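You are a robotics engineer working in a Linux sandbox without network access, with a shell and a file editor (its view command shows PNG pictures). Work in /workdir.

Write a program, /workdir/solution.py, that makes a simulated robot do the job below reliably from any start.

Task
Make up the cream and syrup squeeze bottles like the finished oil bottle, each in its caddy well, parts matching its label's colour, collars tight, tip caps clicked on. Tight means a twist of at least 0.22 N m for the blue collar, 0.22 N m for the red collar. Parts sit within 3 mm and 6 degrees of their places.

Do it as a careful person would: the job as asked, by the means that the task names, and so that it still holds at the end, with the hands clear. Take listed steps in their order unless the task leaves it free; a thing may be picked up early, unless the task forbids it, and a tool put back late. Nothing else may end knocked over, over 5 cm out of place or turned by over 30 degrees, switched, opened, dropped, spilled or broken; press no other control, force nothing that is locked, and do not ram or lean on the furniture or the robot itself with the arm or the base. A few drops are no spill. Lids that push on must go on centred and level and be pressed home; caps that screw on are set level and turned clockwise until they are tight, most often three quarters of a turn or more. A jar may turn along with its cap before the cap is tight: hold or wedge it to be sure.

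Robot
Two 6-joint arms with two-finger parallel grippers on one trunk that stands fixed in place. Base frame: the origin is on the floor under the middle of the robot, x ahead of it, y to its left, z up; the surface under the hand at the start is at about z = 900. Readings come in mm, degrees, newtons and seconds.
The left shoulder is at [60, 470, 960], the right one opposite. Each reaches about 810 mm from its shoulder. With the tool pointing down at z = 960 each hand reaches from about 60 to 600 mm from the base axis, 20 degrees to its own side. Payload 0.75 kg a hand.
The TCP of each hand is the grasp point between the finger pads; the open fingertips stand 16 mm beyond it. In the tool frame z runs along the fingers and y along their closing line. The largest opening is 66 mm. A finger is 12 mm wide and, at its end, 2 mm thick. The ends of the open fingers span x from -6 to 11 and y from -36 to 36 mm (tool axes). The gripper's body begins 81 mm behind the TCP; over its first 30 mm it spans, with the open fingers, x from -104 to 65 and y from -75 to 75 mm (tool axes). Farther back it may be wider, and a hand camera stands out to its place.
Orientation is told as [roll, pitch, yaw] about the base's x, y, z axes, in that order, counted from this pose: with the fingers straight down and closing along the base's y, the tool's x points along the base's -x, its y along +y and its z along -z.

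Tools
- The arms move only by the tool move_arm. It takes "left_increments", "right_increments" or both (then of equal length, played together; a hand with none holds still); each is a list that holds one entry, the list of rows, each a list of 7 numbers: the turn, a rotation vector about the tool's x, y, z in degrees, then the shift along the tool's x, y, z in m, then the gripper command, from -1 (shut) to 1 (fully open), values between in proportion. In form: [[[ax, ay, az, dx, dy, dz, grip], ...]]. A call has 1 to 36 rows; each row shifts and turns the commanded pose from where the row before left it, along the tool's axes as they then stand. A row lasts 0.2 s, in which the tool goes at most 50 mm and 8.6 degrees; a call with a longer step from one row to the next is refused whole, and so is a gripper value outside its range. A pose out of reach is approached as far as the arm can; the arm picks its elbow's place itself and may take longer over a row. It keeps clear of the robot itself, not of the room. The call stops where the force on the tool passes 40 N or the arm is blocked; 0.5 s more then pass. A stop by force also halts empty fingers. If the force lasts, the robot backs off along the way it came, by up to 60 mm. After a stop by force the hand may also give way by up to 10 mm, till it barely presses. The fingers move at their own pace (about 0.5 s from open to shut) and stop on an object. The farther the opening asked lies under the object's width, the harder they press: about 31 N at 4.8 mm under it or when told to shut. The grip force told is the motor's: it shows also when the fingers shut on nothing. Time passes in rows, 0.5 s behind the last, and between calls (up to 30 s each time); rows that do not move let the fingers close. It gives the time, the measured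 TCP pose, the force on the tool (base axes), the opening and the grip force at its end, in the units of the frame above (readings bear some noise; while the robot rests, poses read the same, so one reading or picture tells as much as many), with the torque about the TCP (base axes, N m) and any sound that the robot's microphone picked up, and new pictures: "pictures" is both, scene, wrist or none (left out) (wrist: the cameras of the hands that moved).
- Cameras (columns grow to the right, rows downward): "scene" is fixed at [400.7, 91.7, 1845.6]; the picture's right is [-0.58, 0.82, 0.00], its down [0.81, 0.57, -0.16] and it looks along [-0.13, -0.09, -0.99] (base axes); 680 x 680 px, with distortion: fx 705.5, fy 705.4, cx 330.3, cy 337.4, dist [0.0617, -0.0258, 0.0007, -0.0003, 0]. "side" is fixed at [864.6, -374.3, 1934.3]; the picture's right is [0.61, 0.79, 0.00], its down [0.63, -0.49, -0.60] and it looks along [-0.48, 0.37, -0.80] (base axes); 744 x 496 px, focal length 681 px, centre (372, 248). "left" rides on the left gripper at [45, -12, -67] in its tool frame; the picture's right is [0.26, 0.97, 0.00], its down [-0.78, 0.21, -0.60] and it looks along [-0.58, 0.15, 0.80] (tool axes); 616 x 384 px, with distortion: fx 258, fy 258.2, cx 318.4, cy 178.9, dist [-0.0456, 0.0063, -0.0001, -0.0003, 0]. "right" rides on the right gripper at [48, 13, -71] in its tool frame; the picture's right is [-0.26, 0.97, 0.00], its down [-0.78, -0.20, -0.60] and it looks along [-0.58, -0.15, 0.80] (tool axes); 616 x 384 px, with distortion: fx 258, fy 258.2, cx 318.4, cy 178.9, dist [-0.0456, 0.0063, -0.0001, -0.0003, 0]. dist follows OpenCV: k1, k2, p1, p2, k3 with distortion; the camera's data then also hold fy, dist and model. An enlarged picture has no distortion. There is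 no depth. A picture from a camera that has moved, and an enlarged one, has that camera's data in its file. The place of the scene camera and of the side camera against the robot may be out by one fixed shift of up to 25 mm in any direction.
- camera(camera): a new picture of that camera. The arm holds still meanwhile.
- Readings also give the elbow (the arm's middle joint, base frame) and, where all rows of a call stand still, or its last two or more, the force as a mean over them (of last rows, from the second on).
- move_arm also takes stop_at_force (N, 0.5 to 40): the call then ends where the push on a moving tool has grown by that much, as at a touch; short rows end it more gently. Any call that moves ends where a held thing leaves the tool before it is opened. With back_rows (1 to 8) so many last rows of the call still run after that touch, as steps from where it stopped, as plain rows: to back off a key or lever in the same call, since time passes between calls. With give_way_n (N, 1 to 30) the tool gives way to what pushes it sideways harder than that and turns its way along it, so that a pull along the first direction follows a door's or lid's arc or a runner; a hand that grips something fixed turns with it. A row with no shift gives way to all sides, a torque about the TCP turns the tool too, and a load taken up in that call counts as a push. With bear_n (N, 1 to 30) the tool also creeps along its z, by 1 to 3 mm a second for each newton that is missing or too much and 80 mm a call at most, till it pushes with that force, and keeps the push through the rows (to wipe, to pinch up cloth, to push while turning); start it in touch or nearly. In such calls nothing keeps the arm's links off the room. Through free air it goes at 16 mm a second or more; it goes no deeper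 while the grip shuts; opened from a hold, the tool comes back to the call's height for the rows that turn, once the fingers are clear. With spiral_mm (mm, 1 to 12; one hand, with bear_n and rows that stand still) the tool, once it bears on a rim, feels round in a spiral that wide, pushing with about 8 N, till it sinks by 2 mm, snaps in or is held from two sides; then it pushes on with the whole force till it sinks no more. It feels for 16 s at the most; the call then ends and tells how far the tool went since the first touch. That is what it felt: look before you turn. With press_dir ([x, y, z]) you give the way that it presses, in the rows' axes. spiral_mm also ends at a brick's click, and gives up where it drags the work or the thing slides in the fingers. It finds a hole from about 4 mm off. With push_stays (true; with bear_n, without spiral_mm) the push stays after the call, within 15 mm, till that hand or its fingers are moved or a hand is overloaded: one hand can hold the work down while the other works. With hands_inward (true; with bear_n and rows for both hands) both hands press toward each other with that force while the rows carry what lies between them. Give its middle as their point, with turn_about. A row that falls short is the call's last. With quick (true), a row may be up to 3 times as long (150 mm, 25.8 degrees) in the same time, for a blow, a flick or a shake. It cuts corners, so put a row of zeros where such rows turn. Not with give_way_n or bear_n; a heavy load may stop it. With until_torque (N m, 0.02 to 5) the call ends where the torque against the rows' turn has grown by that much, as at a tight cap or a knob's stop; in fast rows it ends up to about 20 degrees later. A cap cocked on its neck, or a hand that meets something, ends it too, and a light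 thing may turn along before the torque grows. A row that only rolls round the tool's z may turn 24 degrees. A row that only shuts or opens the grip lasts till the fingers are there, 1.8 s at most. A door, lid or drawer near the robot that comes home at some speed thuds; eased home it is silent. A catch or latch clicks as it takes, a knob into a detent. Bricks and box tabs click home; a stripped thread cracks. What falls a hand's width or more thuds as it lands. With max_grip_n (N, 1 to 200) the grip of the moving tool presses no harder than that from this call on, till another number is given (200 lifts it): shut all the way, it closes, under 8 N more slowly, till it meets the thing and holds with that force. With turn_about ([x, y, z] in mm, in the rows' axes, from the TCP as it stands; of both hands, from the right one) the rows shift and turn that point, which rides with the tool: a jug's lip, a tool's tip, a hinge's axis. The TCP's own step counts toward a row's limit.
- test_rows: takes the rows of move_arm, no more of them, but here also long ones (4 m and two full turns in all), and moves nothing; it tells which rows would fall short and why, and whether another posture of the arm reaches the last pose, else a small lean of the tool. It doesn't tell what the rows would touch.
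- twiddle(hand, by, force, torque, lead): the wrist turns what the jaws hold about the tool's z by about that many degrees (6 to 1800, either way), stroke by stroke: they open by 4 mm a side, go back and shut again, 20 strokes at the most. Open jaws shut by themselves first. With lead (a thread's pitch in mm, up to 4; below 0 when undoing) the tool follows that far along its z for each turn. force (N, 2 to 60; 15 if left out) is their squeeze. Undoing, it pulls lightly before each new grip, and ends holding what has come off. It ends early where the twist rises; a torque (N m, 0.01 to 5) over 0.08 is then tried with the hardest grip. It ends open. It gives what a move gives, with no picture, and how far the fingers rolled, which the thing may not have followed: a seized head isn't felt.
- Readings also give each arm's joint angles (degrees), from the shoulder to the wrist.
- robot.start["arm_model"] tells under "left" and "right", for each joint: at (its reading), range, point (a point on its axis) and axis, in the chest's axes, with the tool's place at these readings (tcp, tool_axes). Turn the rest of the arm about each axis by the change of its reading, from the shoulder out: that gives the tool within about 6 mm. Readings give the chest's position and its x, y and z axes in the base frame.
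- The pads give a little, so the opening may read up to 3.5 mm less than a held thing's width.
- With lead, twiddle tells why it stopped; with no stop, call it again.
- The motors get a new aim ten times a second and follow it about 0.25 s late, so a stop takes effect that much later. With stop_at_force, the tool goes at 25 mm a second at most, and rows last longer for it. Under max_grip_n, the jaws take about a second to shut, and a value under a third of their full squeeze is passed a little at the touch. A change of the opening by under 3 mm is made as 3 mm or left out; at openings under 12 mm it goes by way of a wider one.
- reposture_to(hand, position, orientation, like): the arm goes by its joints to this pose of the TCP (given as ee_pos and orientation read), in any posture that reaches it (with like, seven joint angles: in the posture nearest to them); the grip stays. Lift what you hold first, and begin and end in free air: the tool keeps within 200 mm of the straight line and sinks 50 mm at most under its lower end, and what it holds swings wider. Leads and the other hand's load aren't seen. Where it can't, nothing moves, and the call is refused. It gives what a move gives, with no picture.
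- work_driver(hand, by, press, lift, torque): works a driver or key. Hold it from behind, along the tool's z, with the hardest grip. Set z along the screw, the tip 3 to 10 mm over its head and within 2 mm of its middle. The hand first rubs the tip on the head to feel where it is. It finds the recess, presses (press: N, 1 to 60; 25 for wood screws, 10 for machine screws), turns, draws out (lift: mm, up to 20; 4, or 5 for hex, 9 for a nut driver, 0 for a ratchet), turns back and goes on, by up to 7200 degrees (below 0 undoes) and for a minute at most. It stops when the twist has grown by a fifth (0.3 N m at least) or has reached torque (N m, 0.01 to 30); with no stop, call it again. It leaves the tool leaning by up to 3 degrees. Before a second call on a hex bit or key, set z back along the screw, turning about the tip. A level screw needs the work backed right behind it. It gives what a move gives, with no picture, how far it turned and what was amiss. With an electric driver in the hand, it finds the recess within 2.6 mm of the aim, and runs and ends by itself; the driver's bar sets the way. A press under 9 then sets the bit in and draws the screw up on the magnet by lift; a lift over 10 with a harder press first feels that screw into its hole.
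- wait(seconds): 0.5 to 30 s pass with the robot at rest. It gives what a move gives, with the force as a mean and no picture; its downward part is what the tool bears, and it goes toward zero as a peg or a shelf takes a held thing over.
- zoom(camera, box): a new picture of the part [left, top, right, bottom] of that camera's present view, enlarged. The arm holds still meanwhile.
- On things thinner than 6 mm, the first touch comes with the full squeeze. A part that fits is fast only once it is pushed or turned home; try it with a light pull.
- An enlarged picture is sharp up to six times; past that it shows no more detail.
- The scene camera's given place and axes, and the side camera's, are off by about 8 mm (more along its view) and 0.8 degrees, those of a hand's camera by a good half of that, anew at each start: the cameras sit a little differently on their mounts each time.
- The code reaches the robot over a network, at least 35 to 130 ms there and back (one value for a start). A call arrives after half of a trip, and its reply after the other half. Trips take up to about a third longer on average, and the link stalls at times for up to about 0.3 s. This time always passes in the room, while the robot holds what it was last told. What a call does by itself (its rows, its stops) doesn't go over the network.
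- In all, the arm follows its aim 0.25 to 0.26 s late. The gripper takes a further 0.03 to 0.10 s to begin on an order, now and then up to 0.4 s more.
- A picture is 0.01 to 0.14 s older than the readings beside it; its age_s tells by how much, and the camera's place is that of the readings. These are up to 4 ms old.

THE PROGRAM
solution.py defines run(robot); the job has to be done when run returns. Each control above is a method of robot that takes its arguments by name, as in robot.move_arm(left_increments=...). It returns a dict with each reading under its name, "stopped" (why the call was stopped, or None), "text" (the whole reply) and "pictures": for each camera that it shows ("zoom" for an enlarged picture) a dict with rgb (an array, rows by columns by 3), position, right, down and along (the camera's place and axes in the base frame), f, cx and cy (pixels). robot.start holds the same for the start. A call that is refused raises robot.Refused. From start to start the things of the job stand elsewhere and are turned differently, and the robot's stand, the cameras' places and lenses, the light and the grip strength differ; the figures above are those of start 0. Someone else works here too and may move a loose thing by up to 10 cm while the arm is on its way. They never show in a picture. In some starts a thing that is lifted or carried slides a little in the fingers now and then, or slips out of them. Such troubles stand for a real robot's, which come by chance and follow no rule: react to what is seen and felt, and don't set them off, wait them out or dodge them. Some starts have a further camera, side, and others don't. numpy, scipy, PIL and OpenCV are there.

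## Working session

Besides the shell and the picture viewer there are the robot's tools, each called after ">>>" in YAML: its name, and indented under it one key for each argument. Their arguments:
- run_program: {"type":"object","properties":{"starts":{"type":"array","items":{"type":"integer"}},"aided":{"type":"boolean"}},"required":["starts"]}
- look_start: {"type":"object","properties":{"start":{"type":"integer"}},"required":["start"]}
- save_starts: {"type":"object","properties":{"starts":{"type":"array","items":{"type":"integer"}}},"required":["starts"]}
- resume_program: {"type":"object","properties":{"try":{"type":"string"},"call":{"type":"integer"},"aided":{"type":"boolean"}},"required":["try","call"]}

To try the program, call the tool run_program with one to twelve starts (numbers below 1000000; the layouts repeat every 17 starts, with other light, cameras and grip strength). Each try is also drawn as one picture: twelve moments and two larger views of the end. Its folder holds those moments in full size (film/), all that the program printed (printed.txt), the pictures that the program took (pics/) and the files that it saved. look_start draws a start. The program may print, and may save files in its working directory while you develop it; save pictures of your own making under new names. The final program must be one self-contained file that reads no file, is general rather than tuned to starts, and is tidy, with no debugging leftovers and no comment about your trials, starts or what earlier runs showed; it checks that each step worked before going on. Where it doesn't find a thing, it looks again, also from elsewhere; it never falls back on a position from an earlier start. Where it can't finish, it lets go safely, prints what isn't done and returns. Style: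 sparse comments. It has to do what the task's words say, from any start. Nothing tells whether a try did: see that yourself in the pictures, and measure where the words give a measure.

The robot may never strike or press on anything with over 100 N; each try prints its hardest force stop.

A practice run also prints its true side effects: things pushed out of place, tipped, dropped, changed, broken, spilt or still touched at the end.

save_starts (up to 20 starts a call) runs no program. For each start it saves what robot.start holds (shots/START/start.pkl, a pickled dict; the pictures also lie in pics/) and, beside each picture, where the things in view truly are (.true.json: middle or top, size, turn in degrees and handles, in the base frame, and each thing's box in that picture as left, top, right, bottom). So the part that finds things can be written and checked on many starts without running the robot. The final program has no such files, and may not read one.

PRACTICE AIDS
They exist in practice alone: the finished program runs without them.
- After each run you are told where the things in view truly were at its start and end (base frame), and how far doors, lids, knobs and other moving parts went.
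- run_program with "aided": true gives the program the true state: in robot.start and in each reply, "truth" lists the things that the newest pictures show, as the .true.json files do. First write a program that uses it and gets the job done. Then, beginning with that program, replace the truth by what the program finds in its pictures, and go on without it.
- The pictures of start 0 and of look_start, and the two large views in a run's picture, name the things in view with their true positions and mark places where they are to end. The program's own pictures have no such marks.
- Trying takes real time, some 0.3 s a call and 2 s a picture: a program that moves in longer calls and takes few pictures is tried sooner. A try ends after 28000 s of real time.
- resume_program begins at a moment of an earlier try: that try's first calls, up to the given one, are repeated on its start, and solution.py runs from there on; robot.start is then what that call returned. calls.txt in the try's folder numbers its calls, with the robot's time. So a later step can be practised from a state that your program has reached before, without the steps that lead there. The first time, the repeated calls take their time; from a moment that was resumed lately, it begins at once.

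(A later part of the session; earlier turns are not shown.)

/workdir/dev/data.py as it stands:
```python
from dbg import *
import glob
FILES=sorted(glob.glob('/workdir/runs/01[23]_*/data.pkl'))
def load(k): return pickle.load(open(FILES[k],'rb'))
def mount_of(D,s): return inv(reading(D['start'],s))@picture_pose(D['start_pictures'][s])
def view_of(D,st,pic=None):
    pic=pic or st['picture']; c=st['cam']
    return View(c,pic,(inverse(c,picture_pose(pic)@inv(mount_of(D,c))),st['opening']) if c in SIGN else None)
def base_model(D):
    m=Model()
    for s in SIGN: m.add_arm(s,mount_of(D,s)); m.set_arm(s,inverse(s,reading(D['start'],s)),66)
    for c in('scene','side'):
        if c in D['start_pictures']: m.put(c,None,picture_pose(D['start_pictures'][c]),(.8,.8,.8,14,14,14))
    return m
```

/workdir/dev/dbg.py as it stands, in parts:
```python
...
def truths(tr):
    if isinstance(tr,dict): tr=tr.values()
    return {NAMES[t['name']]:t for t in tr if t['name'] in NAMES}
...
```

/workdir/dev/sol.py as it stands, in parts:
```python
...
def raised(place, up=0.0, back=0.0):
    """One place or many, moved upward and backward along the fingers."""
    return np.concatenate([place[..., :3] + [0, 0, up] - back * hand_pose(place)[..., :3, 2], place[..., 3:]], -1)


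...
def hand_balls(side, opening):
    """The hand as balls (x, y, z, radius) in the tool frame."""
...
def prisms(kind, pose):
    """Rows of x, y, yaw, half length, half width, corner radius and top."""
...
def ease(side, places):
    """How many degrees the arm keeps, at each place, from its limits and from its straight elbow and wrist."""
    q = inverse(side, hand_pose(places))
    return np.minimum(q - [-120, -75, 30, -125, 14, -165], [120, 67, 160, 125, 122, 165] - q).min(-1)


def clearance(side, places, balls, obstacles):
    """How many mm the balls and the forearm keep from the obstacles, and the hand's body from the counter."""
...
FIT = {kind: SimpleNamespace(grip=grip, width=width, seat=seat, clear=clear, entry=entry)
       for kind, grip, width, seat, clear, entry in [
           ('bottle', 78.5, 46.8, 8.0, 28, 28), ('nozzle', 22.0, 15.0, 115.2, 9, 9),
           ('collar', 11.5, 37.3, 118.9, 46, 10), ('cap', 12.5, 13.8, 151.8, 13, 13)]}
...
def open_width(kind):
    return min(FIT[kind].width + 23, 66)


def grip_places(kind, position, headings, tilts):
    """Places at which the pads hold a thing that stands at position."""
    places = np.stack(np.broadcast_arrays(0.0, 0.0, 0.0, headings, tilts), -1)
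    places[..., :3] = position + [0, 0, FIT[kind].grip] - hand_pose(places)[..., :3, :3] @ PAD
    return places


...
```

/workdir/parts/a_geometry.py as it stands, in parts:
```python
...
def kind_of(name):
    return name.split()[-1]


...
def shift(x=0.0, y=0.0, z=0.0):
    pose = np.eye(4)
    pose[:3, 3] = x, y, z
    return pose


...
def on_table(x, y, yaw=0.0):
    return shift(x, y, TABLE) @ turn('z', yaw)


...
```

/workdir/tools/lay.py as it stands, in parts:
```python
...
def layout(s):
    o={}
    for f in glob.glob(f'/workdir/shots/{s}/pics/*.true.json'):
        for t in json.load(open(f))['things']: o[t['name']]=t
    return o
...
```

```bash
cd /workdir; cat dev/lab.py; cat tools/lay.py tools/mont.py; cat solution.py; cat dev/fake.py
```

```text
from dbg import *
import traceback,copy
class Rec:
    """records calls; keeps the newest truth"""
    def __init__(s,robot): s.r=robot; s.start=robot.start; s.Refused=robot.Refused; s.n=0; s.truth={}; s.log=[]; s.note(robot.start)
    def note(s,r):
        if r.get('truth'): s.truth.update(truths(r['truth'])); s.fresh=truths(r['truth'])
    def __getattr__(s,k):
        f=getattr(s.r,k)
        def g(**kw):
            r=f(**kw); s.n+=1; s.note(r); s.log.append((k,kw,{a:b for a,b in r.items() if a!='pictures'})); s.last=r
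            t=r.get('text','')
            if r.get('stopped') or (k=='move_arm' and 'pictures' not in kw and any(l and not l.startswith(('left','right','chest','time_s','truth')) for l in t.split('\n'))) or 'click' in t or 'thud' in t or 'crack' in t: print('  [%d %s] stopped=%s'%(s.n,k,r.get('stopped')),'|',' '.join(l for l in t.split('\n') if not l.startswith(('left_','right_','chest','time_s')))[:400])
            return r
        return g
GRASP={'collar':(5,21),'cap':(5,22),'nozzle':(5,31.5),'bottle':(5,88)}
WIDTH={'collar':38.5,'cap':14.8,'nozzle':16,'bottle':47}
class Lab:
    def __init__(s,robot):
        s.robot=robot; s.m=m=Model(); s.arms={k:Arm(robot,m,k) for k in SIGN}; s.k=0; os.makedirs('dbg',exist_ok=True); s.held={}
        for c in('scene','side'): m.put(c,None,picture_pose(robot.start['pictures'][c]),(.8,.8,.8,14,14,14))
        for n,t in robot.truth.items(): m.add_thing(n,None,on_table(*t['centre'][:2],t['yaw']),(0,0,1*(n.split()[-1] in('caddy','bottle','oil')),.5,.5,0))
    def names(s): return [n for n,(sh,c) in s.m.things.items() if c!=DARK]
    def obstacles(s,skip=()): return [p for n in s.names() if n not in skip and n not in s.held.values() for p in prisms(n.split()[-1],s.m.pose(n))]
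    def balls(s,a,opening=None):
        b=hand_balls(a.side,a.opening if opening is None else opening); n=s.held.get(a.side)
        if n: P=carry(s.m.local(n),s.m.things[n][0].rings[:,::4].reshape(-1,3)); b=np.r_[b,np.c_[P,np.zeros(len(P))]]
        return b
    def travel(s,a,goal,step=25):
        r=route(a.side,a.place,np.array(goal,float),s.balls(a),s.obstacles())
        if r is None: raise RuntimeError('no route')
        a.follow(between(r,step)[1:])
    def fit(s,v,names,tag=''):
        f=Fit(s.m,v,names); q=f.run(); f.accept(); s.k+=1
        cv2.imwrite('dbg/%03d.png'%s.k,paint(f,text='%d %s'%(s.k,tag))); return q
    def box(s,a,v,pts,least=110):
        u=v.project(carry(inv(s.m.pose(v.camera)),pts)); lo,hi=u.min(0),u.max(0); h=np.clip(max(hi[1]-lo[1],(hi[0]-lo[0])/1.6)*1.25+20,least,384); sz=np.array([h*616/384,h])
        c=np.clip((lo+hi)/2,sz/2,v.size-sz/2); return [int(x) for x in (*(c-sz/2),*(c+sz/2))]
    def pts(s,n): return carry(s.m.pose(n),s.m.things[n][0].rings.reshape(-1,3))
    def look(s,a,zooms=(),tag='',fingers=False):
        v=a.view(); nm=s.names(); fg=[f'{a.side} finger {k}' for k in(-1,1)]
        if fingers: print('   fingers',s.fit(v,fg,tag))
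        q=s.fit(v,nm,tag); o='  look %d %s: '%(s.k,tag)+' '.join('%s:%.2f'%(n.split()[0][0]+n.split()[-1][:3],k) for n,k in q.items())
        for z in zooms:
            q=s.fit(a.view(s.box(a,v,s.pts(z) if isinstance(z,str) else z)),nm,tag); o+=' | '+' '.join('%s:%.2f'%(n.split()[0][0]+n.split()[-1][:3],k) for n,k in q.items())
        print(o,'wob',s.m.x[s.m.slot[a.side+' tool']]*[57,57,57,1,1,1])
    def park(s,a): s.travel(a,(230,-450*SIGN[a.side],1160,0,10))
    def survey(s,a):
        g=-SIGN[a.side]
        for i,p in enumerate([(270,250*g,1150,-25*g,25),(300,100*g,1130,10*g,35),(400,300*g,1160,-75*g,20)]):
            a.set_grip((66,45,66)[i]); s.travel(a,p); s.look(a,tag='survey',fingers=True)
    def grasp_place(s,kind,pos,heading,tilt):
        ahead,up=GRASP[kind]; h=np.radians(heading); return np.array([pos[0]-ahead*np.cos(h),pos[1]-ahead*np.sin(h),pos[2]+up,heading,tilt])
    def options(s,a,name,pos,tilt,heads=None,up=40):
        kind=name.split()[-1]; rad=bearing(pos-shoulder(a.side)); out=[]
        for h in (rad+np.arange(-70,71,10) if heads is None else rad+wrap(np.array(heads)-rad)):
            p=s.grasp_place(kind,pos,h,tilt); P=np.array([p,raised(p,0,22),raised(p,0,45),raised(p,up)])
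            e=ease(a.side,P).min(); c=clearance(a.side,P,hand_balls(a.side,min(66,WIDTH[kind]+22)),s.obstacles([name])).min()
            out.append((min(c,15)+min(e,12)-abs(h-rad)/15-100*(e<0)-100*(c<3),h,c,e))
        return max(out)
    def err(s,a,tag=''):
        o,g=a.miss(a.place); print('   %s miss'%tag,o,'%.2f'%g,'w %.1f'%a.opening,'F',np.array(a.reply[a.side+'_ft_force']),'lead',a.lead[a.way,range(6)],a.way)
    def say(s,n):
        T=s.m.pose(n); t=s.robot.truth.get(n); print('   ',n,'est',T[:3,3],'yaw %.1f lean %.1f'%(bearing(T[:3,0]),lean(T)),'| true',t['centre'],t['foot_top_z'],t['yaw'],t['tilt'])
    def pick(s,a,name,heading,tilt,force=200):
        m=s.m; kind=name.split()[-1]; a.set_grip(min(66,WIDTH[kind]+22))
        def target():
            T=m.pose(name); h=heading+(wrap(bearing(T[:3,0])-heading,90) if kind=='bottle' else 0); return s.grasp_place(kind,T[:3,3],h,tilt)
        s.travel(a,raised(target(),0,45)); m.loosen(name,(0,0,0,1,1,0)); s.look(a,[name],'pre '+name); s.say(name)
        for b in(22,8,3): a.move(raised(target(),0,b)); s.err(a,'b%d'%b)
        a.settle(target(),1.0,3); s.err(a,'at')
        a.set_grip(0,force); s.err(a,'shut')
        L=inv(a.pose())@m.pose(name); L[1,3]-=carry(L,[0,0,GRASP[kind][1]-10])[1]; m.add_thing(name,a.side+' tool',L,(2,2,1*(kind=='bottle'),1.5,1.5,1.5)); s.held[a.side]=name
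        a.move(raised(a.place,40)); s.look(a,[name],'held '+name); print('    in hand',m.x[m.slot[name]]*[57,57,57,1,1,1]); s.say(name)
    def aim(s,a,seat,heading):
        """place at which the held thing has the seat's position and stands upright"""
        n=s.held[a.side]; L=s.m.local(n); up=L[:3,2]; tilt=np.degrees(np.arctan2(-up[0],-up[2])); p=np.array([0,0,0,heading,tilt])
        if n.endswith('bottle'): p[3]+=wrap(bearing(seat[:3,0])-bearing((hand_pose(p)@L)[:3,0]),90)
        p[:3]=seat[:3,3]-(hand_pose(p)@L)[:3,3]; return p
    def save(s,fn):
        pickle.dump((s.m,s.held,s.k,s.robot.n,s.robot.truth,{k:{x:y for x,y in a.__dict__.items() if x not in('robot','model')} for k,a in s.arms.items()}),open(fn,'wb')); print('SAVED',fn,'call',s.robot.n)
    @classmethod
    def load(c,robot,fn):
        s=c.__new__(c); s.robot=robot; s.m,s.held,s.k,robot.n,tr,A=pickle.load(open(fn,'rb')); robot.truth={**tr,**robot.truth}; s.arms={}; os.makedirs('dbg',exist_ok=True)
        for k,d in A.items(): a=Arm.__new__(Arm); a.__dict__.update(d,robot=robot,model=s.m); s.arms[k]=a
        return s
def wrap_run(main):
    def run(robot):
        r=Rec(robot)
        try: main(r)
        except Exception: traceback.print_exc(file=sys.stdout)
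        finally: pickle.dump(r.log,open('log.pkl','wb'))
    return run
def lab_place(s,a,parent,local,heading,hover,zs,deep,tag=''):
    m=s.m; n=s.held[a.side]; tgt=lambda z: s.aim(a,m.pose(parent)@shift(0,0,local+z),heading)
    s.travel(a,tgt(hover+12),20); m.loosen(n,(1,1,0,.5,.3,.5)); a.move(tgt(hover+6)); s.look(a,[n],'hover '+n); s.say(n); s.say(parent)
    for z in zs: a.move(tgt(z),6); s.err(a,'z%g'%z)
    s.look(a,[n],'near '+n); s.say(n)
    for z in deep: a.move(tgt(z),4,learn=False); s.err(a,'z%g'%z)
    m.loosen(n,(2,2,0,1,.5,1)); s.look(a,[n],'on '+n); s.say(n); R=inv(m.pose(parent))@m.pose(n); print('   rel',R[:3,3],'lean %.1f'%lean(R))
def lab_release(s,a,parent,local):
    m=s.m; n=s.held.pop(a.side); a.set_grip(min(66,WIDTH[n.split()[-1]]+22)); m.add_thing(n,parent,shift(0,0,local),(2,2,0,1,1,2.5)); a.move(raised(a.place,5,40)); s.look(a,[n],'let go '+n); s.say(n); print('   rel',m.local(n)[:3,3],'lean %.1f'%lean(m.local(n)))
Lab.place=lab_place; Lab.release=lab_release
def tr(s,n):
    t=s.robot.truth[n]; return '%s %s z%s yaw %d t%d'%(n.split()[-1],t['centre'][:2],t['foot_top_z'][0],t['yaw'],t['tilt'])
Lab.tr=tr
import json,glob,sys
def layout(s):
    o={}
    for f in glob.glob(f'/workdir/shots/{s}/pics/*.true.json'):
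        for t in json.load(open(f))['things']: o[t['name']]=t
    return o
if __name__=='__main__':
    for t in layout(0).values(): print(str(t)[:250])
    names=['stone caddy','cream squeeze bottle','syrup squeeze bottle','finished oil bottle','blue nozzle','blue collar','blue tip cap','red nozzle','red collar','red tip cap']
    for s in range(17):
        L=layout(s); print(s,' | '.join(('%d,%d'%tuple(L[n]['centre'][:2])+(',%d'%L[n]['yaw'] if i<3 else '')) if n in L else '?' for i,n in enumerate(names)))
import sys, cv2, numpy as np
def mont(ims, cols, scale=1.0, labels=None):
    ims=[cv2.resize(i,None,fx=scale,fy=scale,interpolation=cv2.INTER_AREA if scale<1 else cv2.INTER_CUBIC) for i in ims]
    h=max(i.shape[0] for i in ims); w=max(i.shape[1] for i in ims)
    rows=(len(ims)+cols-1)//cols
    out=np.zeros((rows*h,cols*w,3),np.uint8)
    for k,i in enumerate(ims):
        r,c=divmod(k,cols); out[r*h:r*h+i.shape[0],c*w:c*w+i.shape[1]]=i
        if labels: cv2.putText(out,str(labels[k]),(c*w+4,r*h+18),cv2.FONT_HERSHEY_SIMPLEX,0.55,(0,255,255),2)
    return out
if __name__=='__main__':
    out,cols,scale=sys.argv[1],int(sys.argv[2]),float(sys.argv[3])
    fs=sys.argv[4:]
    cv2.imwrite(out,mont([cv2.imread(f) for f in fs],cols,scale,[f.replace('pics/','').replace('.png','')[-22:] for f in fs]))
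import sys; sys.path.insert(0,'/workdir/dev')
from lab import *
def main(robot):
    m=Model(); arms={k:Arm(robot,m,k) for k in SIGN}; D={'start':{k:v for k,v in robot.start.items() if k!='pictures'},'start_pictures':robot.start['pictures'],'stations':[]}
    def go(a,p):
        r=route(a.side,a.place,np.array(p,float),hand_balls(a.side,66),[(500,0,0,250,600,1,1080)]); a.follow(between(r,25)[1:])
    def shoot(cam,tag,tiles=(),a=None):
        p=robot.camera(camera=cam)['pictures'][cam]; h,w=p['rgb'].shape[:2]
        T=[robot.zoom(camera=cam,box=[int(i*w/n),int(j*h/n),int((i+1)*w/n),int((j+1)*h/n)])['pictures']['zoom'] for i,j,n in tiles]
        D['stations'].append(dict(cam=cam,tag=tag,picture=p,tiles=T,opening=a and a.opening))
    for a in arms.values(): g=-SIGN[a.side]; go(a,(230,450*g,1160,0,10))
    shoot('scene','scene',[(i,j,3) for i in range(3) for j in range(3)])
    if 'side' in robot.start['pictures']: shoot('side','side')
    for a in arms.values():
        g=-SIGN[a.side]; shoot(a.side,'P',a=a)
        go(a,(200,280*g,1170,-15*g,20)); shoot(a.side,'A',[(i,j,3) for i in range(3) for j in range(2)],a)
        go(a,(250,110*g,1140,-10*g,20)); shoot(a.side,'B',a=a)
        go(a,(420,330*g,1160,-80*g,15)); shoot(a.side,'C',a=a)
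        rng=np.random.default_rng(int(abs(robot.start['left_ee_pos'][0])*10)+g); x,y,t=[(380,90,30),(440,20,42),(400,200,25)][rng.integers(3)]
        go(a,(x,y*g,1125,g*bearing([x-60,y-470])+rng.uniform(-25,25),t)); q0=inverse(a.side,a.command); log=[(q0,a.q)]; off=np.zeros(6)
        size=np.array([.35,1,.7,.5,.5,.5])
        for step,n in ((.25,10),(-.25,12),(.08,30),(-.12,20),(.5,1),(1.2,1),(.5,2),(-1.2,2),(-.3,3)):
            for k in range(n):
                off+=step*size; a.send([forward(a.side,q0+off)]); log.append((q0+off,a.q))
        D['stair '+a.side]=log
        go(a,(230,450*g,1160,0,10))
    D['truth']=robot.truth; pickle.dump(D,open('data.pkl','wb'))
run=wrap_run(main)
from data import *
class Fake:
    """serves pictures of one recorded station; zooms from its tiles"""
    def __init__(s,D): s.D=D; s.start=dict(D['start'],pictures=dict(D['start_pictures'])); s.zooms=0
    def goto(s,st):
        s.st=st; p=st['picture']; v=view_of(s.D,st); big=cv2.resize(v.image,None,fx=3,fy=3,interpolation=cv2.INTER_CUBIC)
        for t in st['tiles']:
            k=3*p['f']/t['f']; M=np.array([[k,0,3*p['cx']-.5-k*(t['cx']-.5)],[0,k,3*p['cy']-.5-k*(t['cy']-.5)]])
            w=cv2.warpAffine(t['rgb'].astype(np.float32),M,big.shape[1::-1],borderMode=cv2.BORDER_REPLICATE); a=cv2.warpAffine(np.ones(t['rgb'].shape[:2],np.float32),M,big.shape[1::-1])>.2; G=np.polyfit(np.log(w[a][::37].ravel()+8),np.log(big[a][::37].clip(0).ravel()+8),1); big[a]=np.exp(np.polyval(G,np.log(w[a]+8)))-8
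        s.big=big
    def camera(s,camera): return {'pictures':{camera:s.st['picture']}}
    def zoom(s,camera,box):
        s.zooms+=1; p=s.st['picture']; l,t,r,b=box
        return {'pictures':{'zoom':dict({k:p[k] for k in('position','right','down','along')},rgb=s.big[3*t:3*b,3*l:3*r].clip(0,255),f=3*p['f'],cx=3*(p['cx']-l),cy=3*(p['cy']-t))}}
```

```bash
cd /workdir; python3 tools/lay.py | tail -17; python3 tools/mont.py view/a.png 3 0.7 shots/10/pics/*scene.png shots/11/pics/*scene.png shots/15/pics/*scene.png
```

```text
0 427,89,-88 | 511,235,-95 | 525,105,109 | 465,342 | 326,41 | 383,305 | 427,-110 | 312,-114 | 330,-53 | 319,187
1 486,63,-88 | 334,375,-115 | 421,-116,-10 | 465,342 | 392,139 | 345,23 | 378,95 | 510,-150 | 297,-67 | 421,-184
2 444,110,86 | 380,271,156 | 421,-69,78 | 465,392 | 337,80 | 375,362 | 367,-4 | 394,-204 | 289,285 | 510,-65
3 508,-30,-79 | 349,113,77 | 385,-163,38 | 515,192 | 351,10 | 379,199 | 406,50 | 453,-235 | 395,-366 | 410,-66
4 465,70,104 | 429,327,106 | 364,-109,158 | 515,292 | 371,228 | 339,21 | 342,274 | 501,-152 | 492,-78 | 434,-102
5 531,139,168 | 546,297,-105 | 455,-108,-72 | 565,392 | 407,22 | 485,382 | 378,81 | 391,296 | 568,-12 | 430,230
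6 477,99,162 | 387,309,-119 | 467,-294,-86 | 515,292 | 485,232 | 437,-51 | 336,187 | 481,-111 | 534,-40 | 400,207
7 416,-7,-2 | 335,170,165 | 506,-321,151 | 465,192 | 315,-182 | 414,121 | 336,85 | 446,-222 | 383,-125 | 413,-298
8 445,30,-90 | 330,44,-127 | 475,-134,134 | 465,292 | 488,205 | 340,124 | 304,231 | 398,169 | 334,-80 | 400,-155
9 470,37,-95 | 378,201,129 | 345,-56,-53 | 465,342 | 380,7 | 519,229 | 379,124 | 308,259 | 313,94 | 458,-171
10 445,30,-90 | 518,-103,1 | 347,-128,-103 | 465,292 | 521,-210 | 529,97 | 438,170 | 451,-126 | 284,-17 | 350,-25
11 511,-60,73 | 570,107,-17 | 428,-210,-90 | 515,192 | 479,-289 | 385,134 | 392,-9 | 371,-151 | 393,-319 | 541,-210
12 422,-1,172 | 517,103,-84 | 421,-217,-176 | 465,242 | 337,204 | 361,136 | 414,97 | 295,-176 | 454,-140 | 317,-262
13 370,168,-9 | 413,315,48 | 306,-184,5 | 465,392 | 462,8 | 359,-4 | 526,229 | 404,-149 | 362,67 | 316,-115
14 401,-188,-82 | 356,-22,107 | 336,-465,80 | 465,92 | 295,-90 | 394,97 | 292,66 | 420,2 | 281,-198 | 358,-364
15 430,-5,-97 | 325,-80,125 | 496,-219,-178 | 465,292 | 530,201 | 404,199 | 283,143 | 303,-167 | 326,-242 | 513,66
16 449,52,-72 | 305,-17,110 | 340,-190,-92 | 465,292 | 342,77 | 321,322 | 295,45 | 386,-90 | 352,209 | 481,-146
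```

View /workdir/view/a.png

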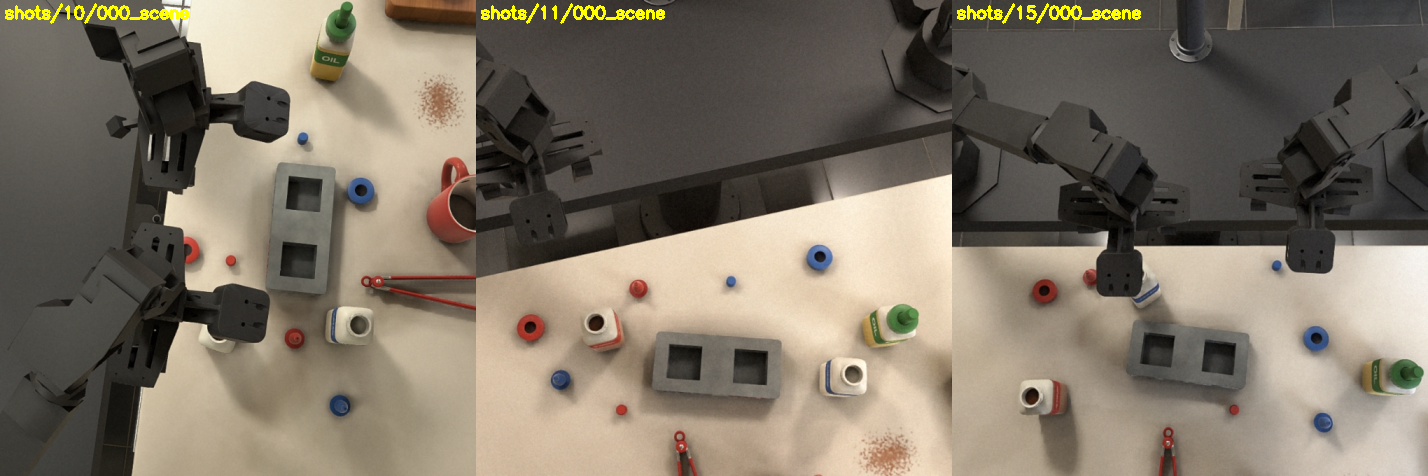

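```bash
cd /workdir; mkdir -p bak; cp -r parts bak/parts_0700; cat > dev/t16.py <<'E'
from dbg import *
from lay import layout
def obst(P,skip): return [p for n,T in P.items() if n not in skip for p in prisms(kind_of(n),T)]
def table(k,name,side,heads,grip=None,op=None,moves=[(0,0),(0,22),(0,45),(15,0)],placed=()):
    TR=truths(layout(k)); P={n:on_table(*t['centre'][:2],t['yaw']) for n,t in TR.items()}; kind=kind_of(name)
    for c in placed: P[c+' bottle']=P['caddy']@shift(-48 if c=='blue' else 48,0,8)
    print(k,name,side,grip,op,placed); ob=obst(P,[name])
    for h in heads:
        o=''
        for t in range(7,78,7):
            p=grip_places(kind,P[name][:3,3]+[0,0,(grip or FIT[kind].grip)-FIT[kind].grip],h,t); S=np.array([raised(p,*m) for m in moves])
            e=ease(side,S).min(); c=clearance(side,S,hand_balls(side,op or open_width(kind)),ob).min()
            o+=' %3d/%3d'%(e,c) if e>-5 else '        '
        print('%5d'%h,o)
table(11,'blue bottle','left',[-17,-107,73])
table(11,'blue bottle','left',[-17],grip=89)
table(11,'blue bottle','left',range(-100,40,12),grip=116,op=50)
table(10,'blue collar','left',range(-120,30,12))
table(10,'blue collar','left',range(-120,30,12),op=50,placed=['blue'])
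table(15,'red cap','left',range(-120,30,12))
table(15,'red cap','left',range(-120,30,12),op=28,placed=['blue','red'])
E
python3 dev/t16.py
```

```text
11 blue bottle left None None ()
  -17                           16/ -4  28/-14  28/-19  18/-14  11/-19   9/-16  11/-18   0/-18
 -107                                                                                   -4/-16
   73                                                                                         
11 blue bottle left 89 None ()
  -17                           13/ -3  27/-14  29/-19  20/-13  12/-19   9/-14  11/-15   1/-18
11 blue bottle left 116 50 ()
 -100                                                                    2/ -8   9/ -9  13/ -9
  -88                                            0/  0  12/-10  20/-11  26/ -8  27/-11  26/-14
  -76                                    4/ -7  17/ -6  27/-12  34/-16  35/-16  35/-26  34/-25
  -64                           -3/-13  15/-20  27/-23  33/-23  26/-24  23/-32  23/-34  23/-38
  -52                            5/  0  22/ -2  33/ -6  22/-11  13/-14   8/-15   8/-23   3/-24
  -40                            8/ 18  24/ 15  28/  3  16/ -7   4/-13                        
  -28                            8/ 22  24/ 11  29/  0  17/-10   6/-13  -2/-10  -3/-14        
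  -16                            4/  9  20/  0  32/ -3  24/ -9  16/ -5  12/ -7  12/-12   9/-13
   -4                                   13/ 11  25/  8  34/  5  30/  0  27/  0  27/  0  26/ -2
    8                                    0/ 18  14/ 15  24/ 14  31/ 15  33/ 15  33/ 12  32/ 10
   20                                                    6/ 28  15/ 26  22/ 26  25/ 25  24/ 24
   32                                                                            0/ 38   6/ 31
10 blue collar left None None ()
 -120                                                                                         
 -108                            2/  0   9/ -2  14/-17  16/-29  15/-23  14/-17  12/-24  10/-37
  -96                    9/ -2  18/ -2  23/ -1  24/ -7  24/-24  24/-25  23/-19  21/-24  19/-37
  -84            4/ -3  18/ -3  26/ -3  28/ -4  30/ -4  30/-20  30/-25  29/-33  27/-33  25/-37
  -72           11/ -5  24/ -5  30/ -6  32/ -7  28/-10  24/-24  24/-38  26/-47  23/-53  13/-58
  -60           15/ -4  28/ -5  32/ -6  26/ -7  18/-11  12/-15  10/-18  13/-21   3/-24        
  -48           17/ -1  29/ -3  33/ -4  21/ -7  10/-11   0/-15  -2/-17                        
  -36           17/  1  29/ -1  32/ -4  20/ -7   8/-11  -3/-13                                
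  -24           16/  2  28/  0  33/ -3  23/ -5  13/ -9   5/-13   2/-16   5/-22                
  -12           13/ 10  26/  7  31/  5  29/  1  22/-10  17/-22  16/-34  18/-34  12/-35   2/-37
    0            8/ 18  22/ 12  28/  6  31/  1  33/-10  30/-22  29/-35  31/-39  29/-41  20/-44
   12            0/ 16  15/ 11  24/  6  26/  1  28/-10  28/-22  28/-35  27/-44  25/-46  23/-49
   24                    3/  6  13/  3  19/  1  21/-10  21/-22  21/-35  19/-48  17/-55  15/-58
10 blue collar left None 50 ['blue']
 -120                                                                                         
 -108                            2/  4   9/ -2  14/-17  16/-29  15/-23  14/-17  12/-24  10/-37
  -96                    9/  0  18/  2  23/  1  24/ -7  24/-24  24/-25  23/-19  21/-24  19/-37
  -84            4/-12  18/ -2  26/ -2  28/  0  30/  0  30/-20  30/-25  29/-33  27/-33  25/-37
  -72           11/-13  24/-15  30/ -5  32/ -7  28/ -9  24/-24  24/-38  26/-47  23/-53  13/-58
  -60           15/-18  28/-15  32/-18  26/-10  18/-11  12/-13  10/-13  13/-21   3/-24        
  -48           17/-20  29/-24  33/-18  21/-23  10/-18   0/-13  -2/-16                        
  -36           17/-20  29/-25  32/-31  20/-28   8/-30  -3/-29                                
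  -24           16/-10  28/-20  33/-25  23/-29  13/-25   5/-29   2/-26   5/-22                
  -12           13/-21  26/-19  31/-21  29/-31  22/-33  17/-29  16/-34  18/-34  12/-35   2/-37
    0            8/-30  22/-36  28/-36  31/-31  33/-33  30/-36  29/-35  31/-39  29/-41  20/-44
   12            0/-25  15/-29  24/-32  26/-40  28/-44  28/-40  28/-35  27/-44  25/-46  23/-49
   24                    3/-19  13/-24  19/-33  21/-33  21/-35  21/-35  19/-48  17/-55  15/-58
15 red cap left None None ()
 -120                                                                                         
 -108                            0/  0   9/  0  15/  1  17/-16  16/-31  15/-38  13/-34  11/-38
  -96                    6/  0  16/  0  23/  0  24/  0  25/ -9  24/-29  23/-32  22/-37  19/-43
  -84            0/ -1  15/  0  25/  0  28/  0  30/  0  30/ -3  30/-27  30/-32  28/-45  25/-46
  -72            6/ -4  21/ -5  29/ -5  32/ -6  26/ -5  21/ -5  20/-13  22/-30  20/-38   9/-38
  -60           10/ -4  25/ -5  31/ -6  26/ -6  16/ -9   9/ -8   7/ -7   9/-11  -1/-23        
  -48           12/ -2  26/ -3  32/ -4  21/ -6  10/-10   0/-14                                
  -36           12/  1  26/  0  32/ -3  21/ -6  10/-10  -1/-14                                
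  -24           10/  2  25/  0  31/ -3  25/ -6  16/ -9   9/-12   6/-15   9/-21  -3/-27        
  -12            7/  7  21/  4  29/  1  32/  0  26/ -9  21/-21  20/-28  22/-28  19/-29   8/-36
    0            0/ 13  16/ 10  25/  7  28/  2  30/ -9  31/-21  31/-31  30/-31  28/-33  25/-36
   12                    7/  4  17/  1  23/  0  24/ -9  25/-21  25/-34  24/-39  22/-40  20/-43
   24                            1/ -2  10/ -4  16/ -9  17/-21  16/-34  15/-47  13/-52  11/-55
15 red cap left None 28 ['blue', 'red']
 -120                                                                                         
 -108                            0/  3   9/  4  15/  1  17/-16  16/-31  15/-38  13/-34  11/-38
  -96                    6/  3  16/  3  23/  3  24/  3  25/ -9  24/-29  23/-32  22/-37  19/-43
  -84            0/ -9  15/  1  25/  3  28/  2  30/  0  30/ -3  30/-27  30/-32  28/-45  25/-46
  -72            6/-12  21/-11  29/ -1  32/ -2  26/ -2  21/ -2  20/-13  22/-30  20/-38   9/-38
  -60           10/-13  25/-14  31/-15  26/ -6  16/ -6   9/ -5   7/ -5   9/-11  -1/-23        
  -48           12/-19  26/-20  32/-19  21/-22  10/-14   0/-14                                
  -36           12/-19  26/-27  32/-30  21/-26  10/-29  -1/-22                                
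  -24           10/-18  25/-24  31/-29  25/-27  16/-28   9/-29   6/-22   9/-22  -3/-27        
  -12            7/-16  21/-17  29/-27  32/-36  26/-30  21/-35  20/-31  22/-28  19/-29   8/-36
    0            0/-31  16/-32  25/-28  28/-31  30/-36  31/-29  31/-35  30/-31  28/-33  25/-36
   12                    7/-34  17/-33  23/-39  24/-36  25/-33  25/-34  24/-39  22/-40  20/-43
   24                            1/-29  10/-39  16/-34  17/-37  16/-34  15/-47  13/-52  11/-55
```

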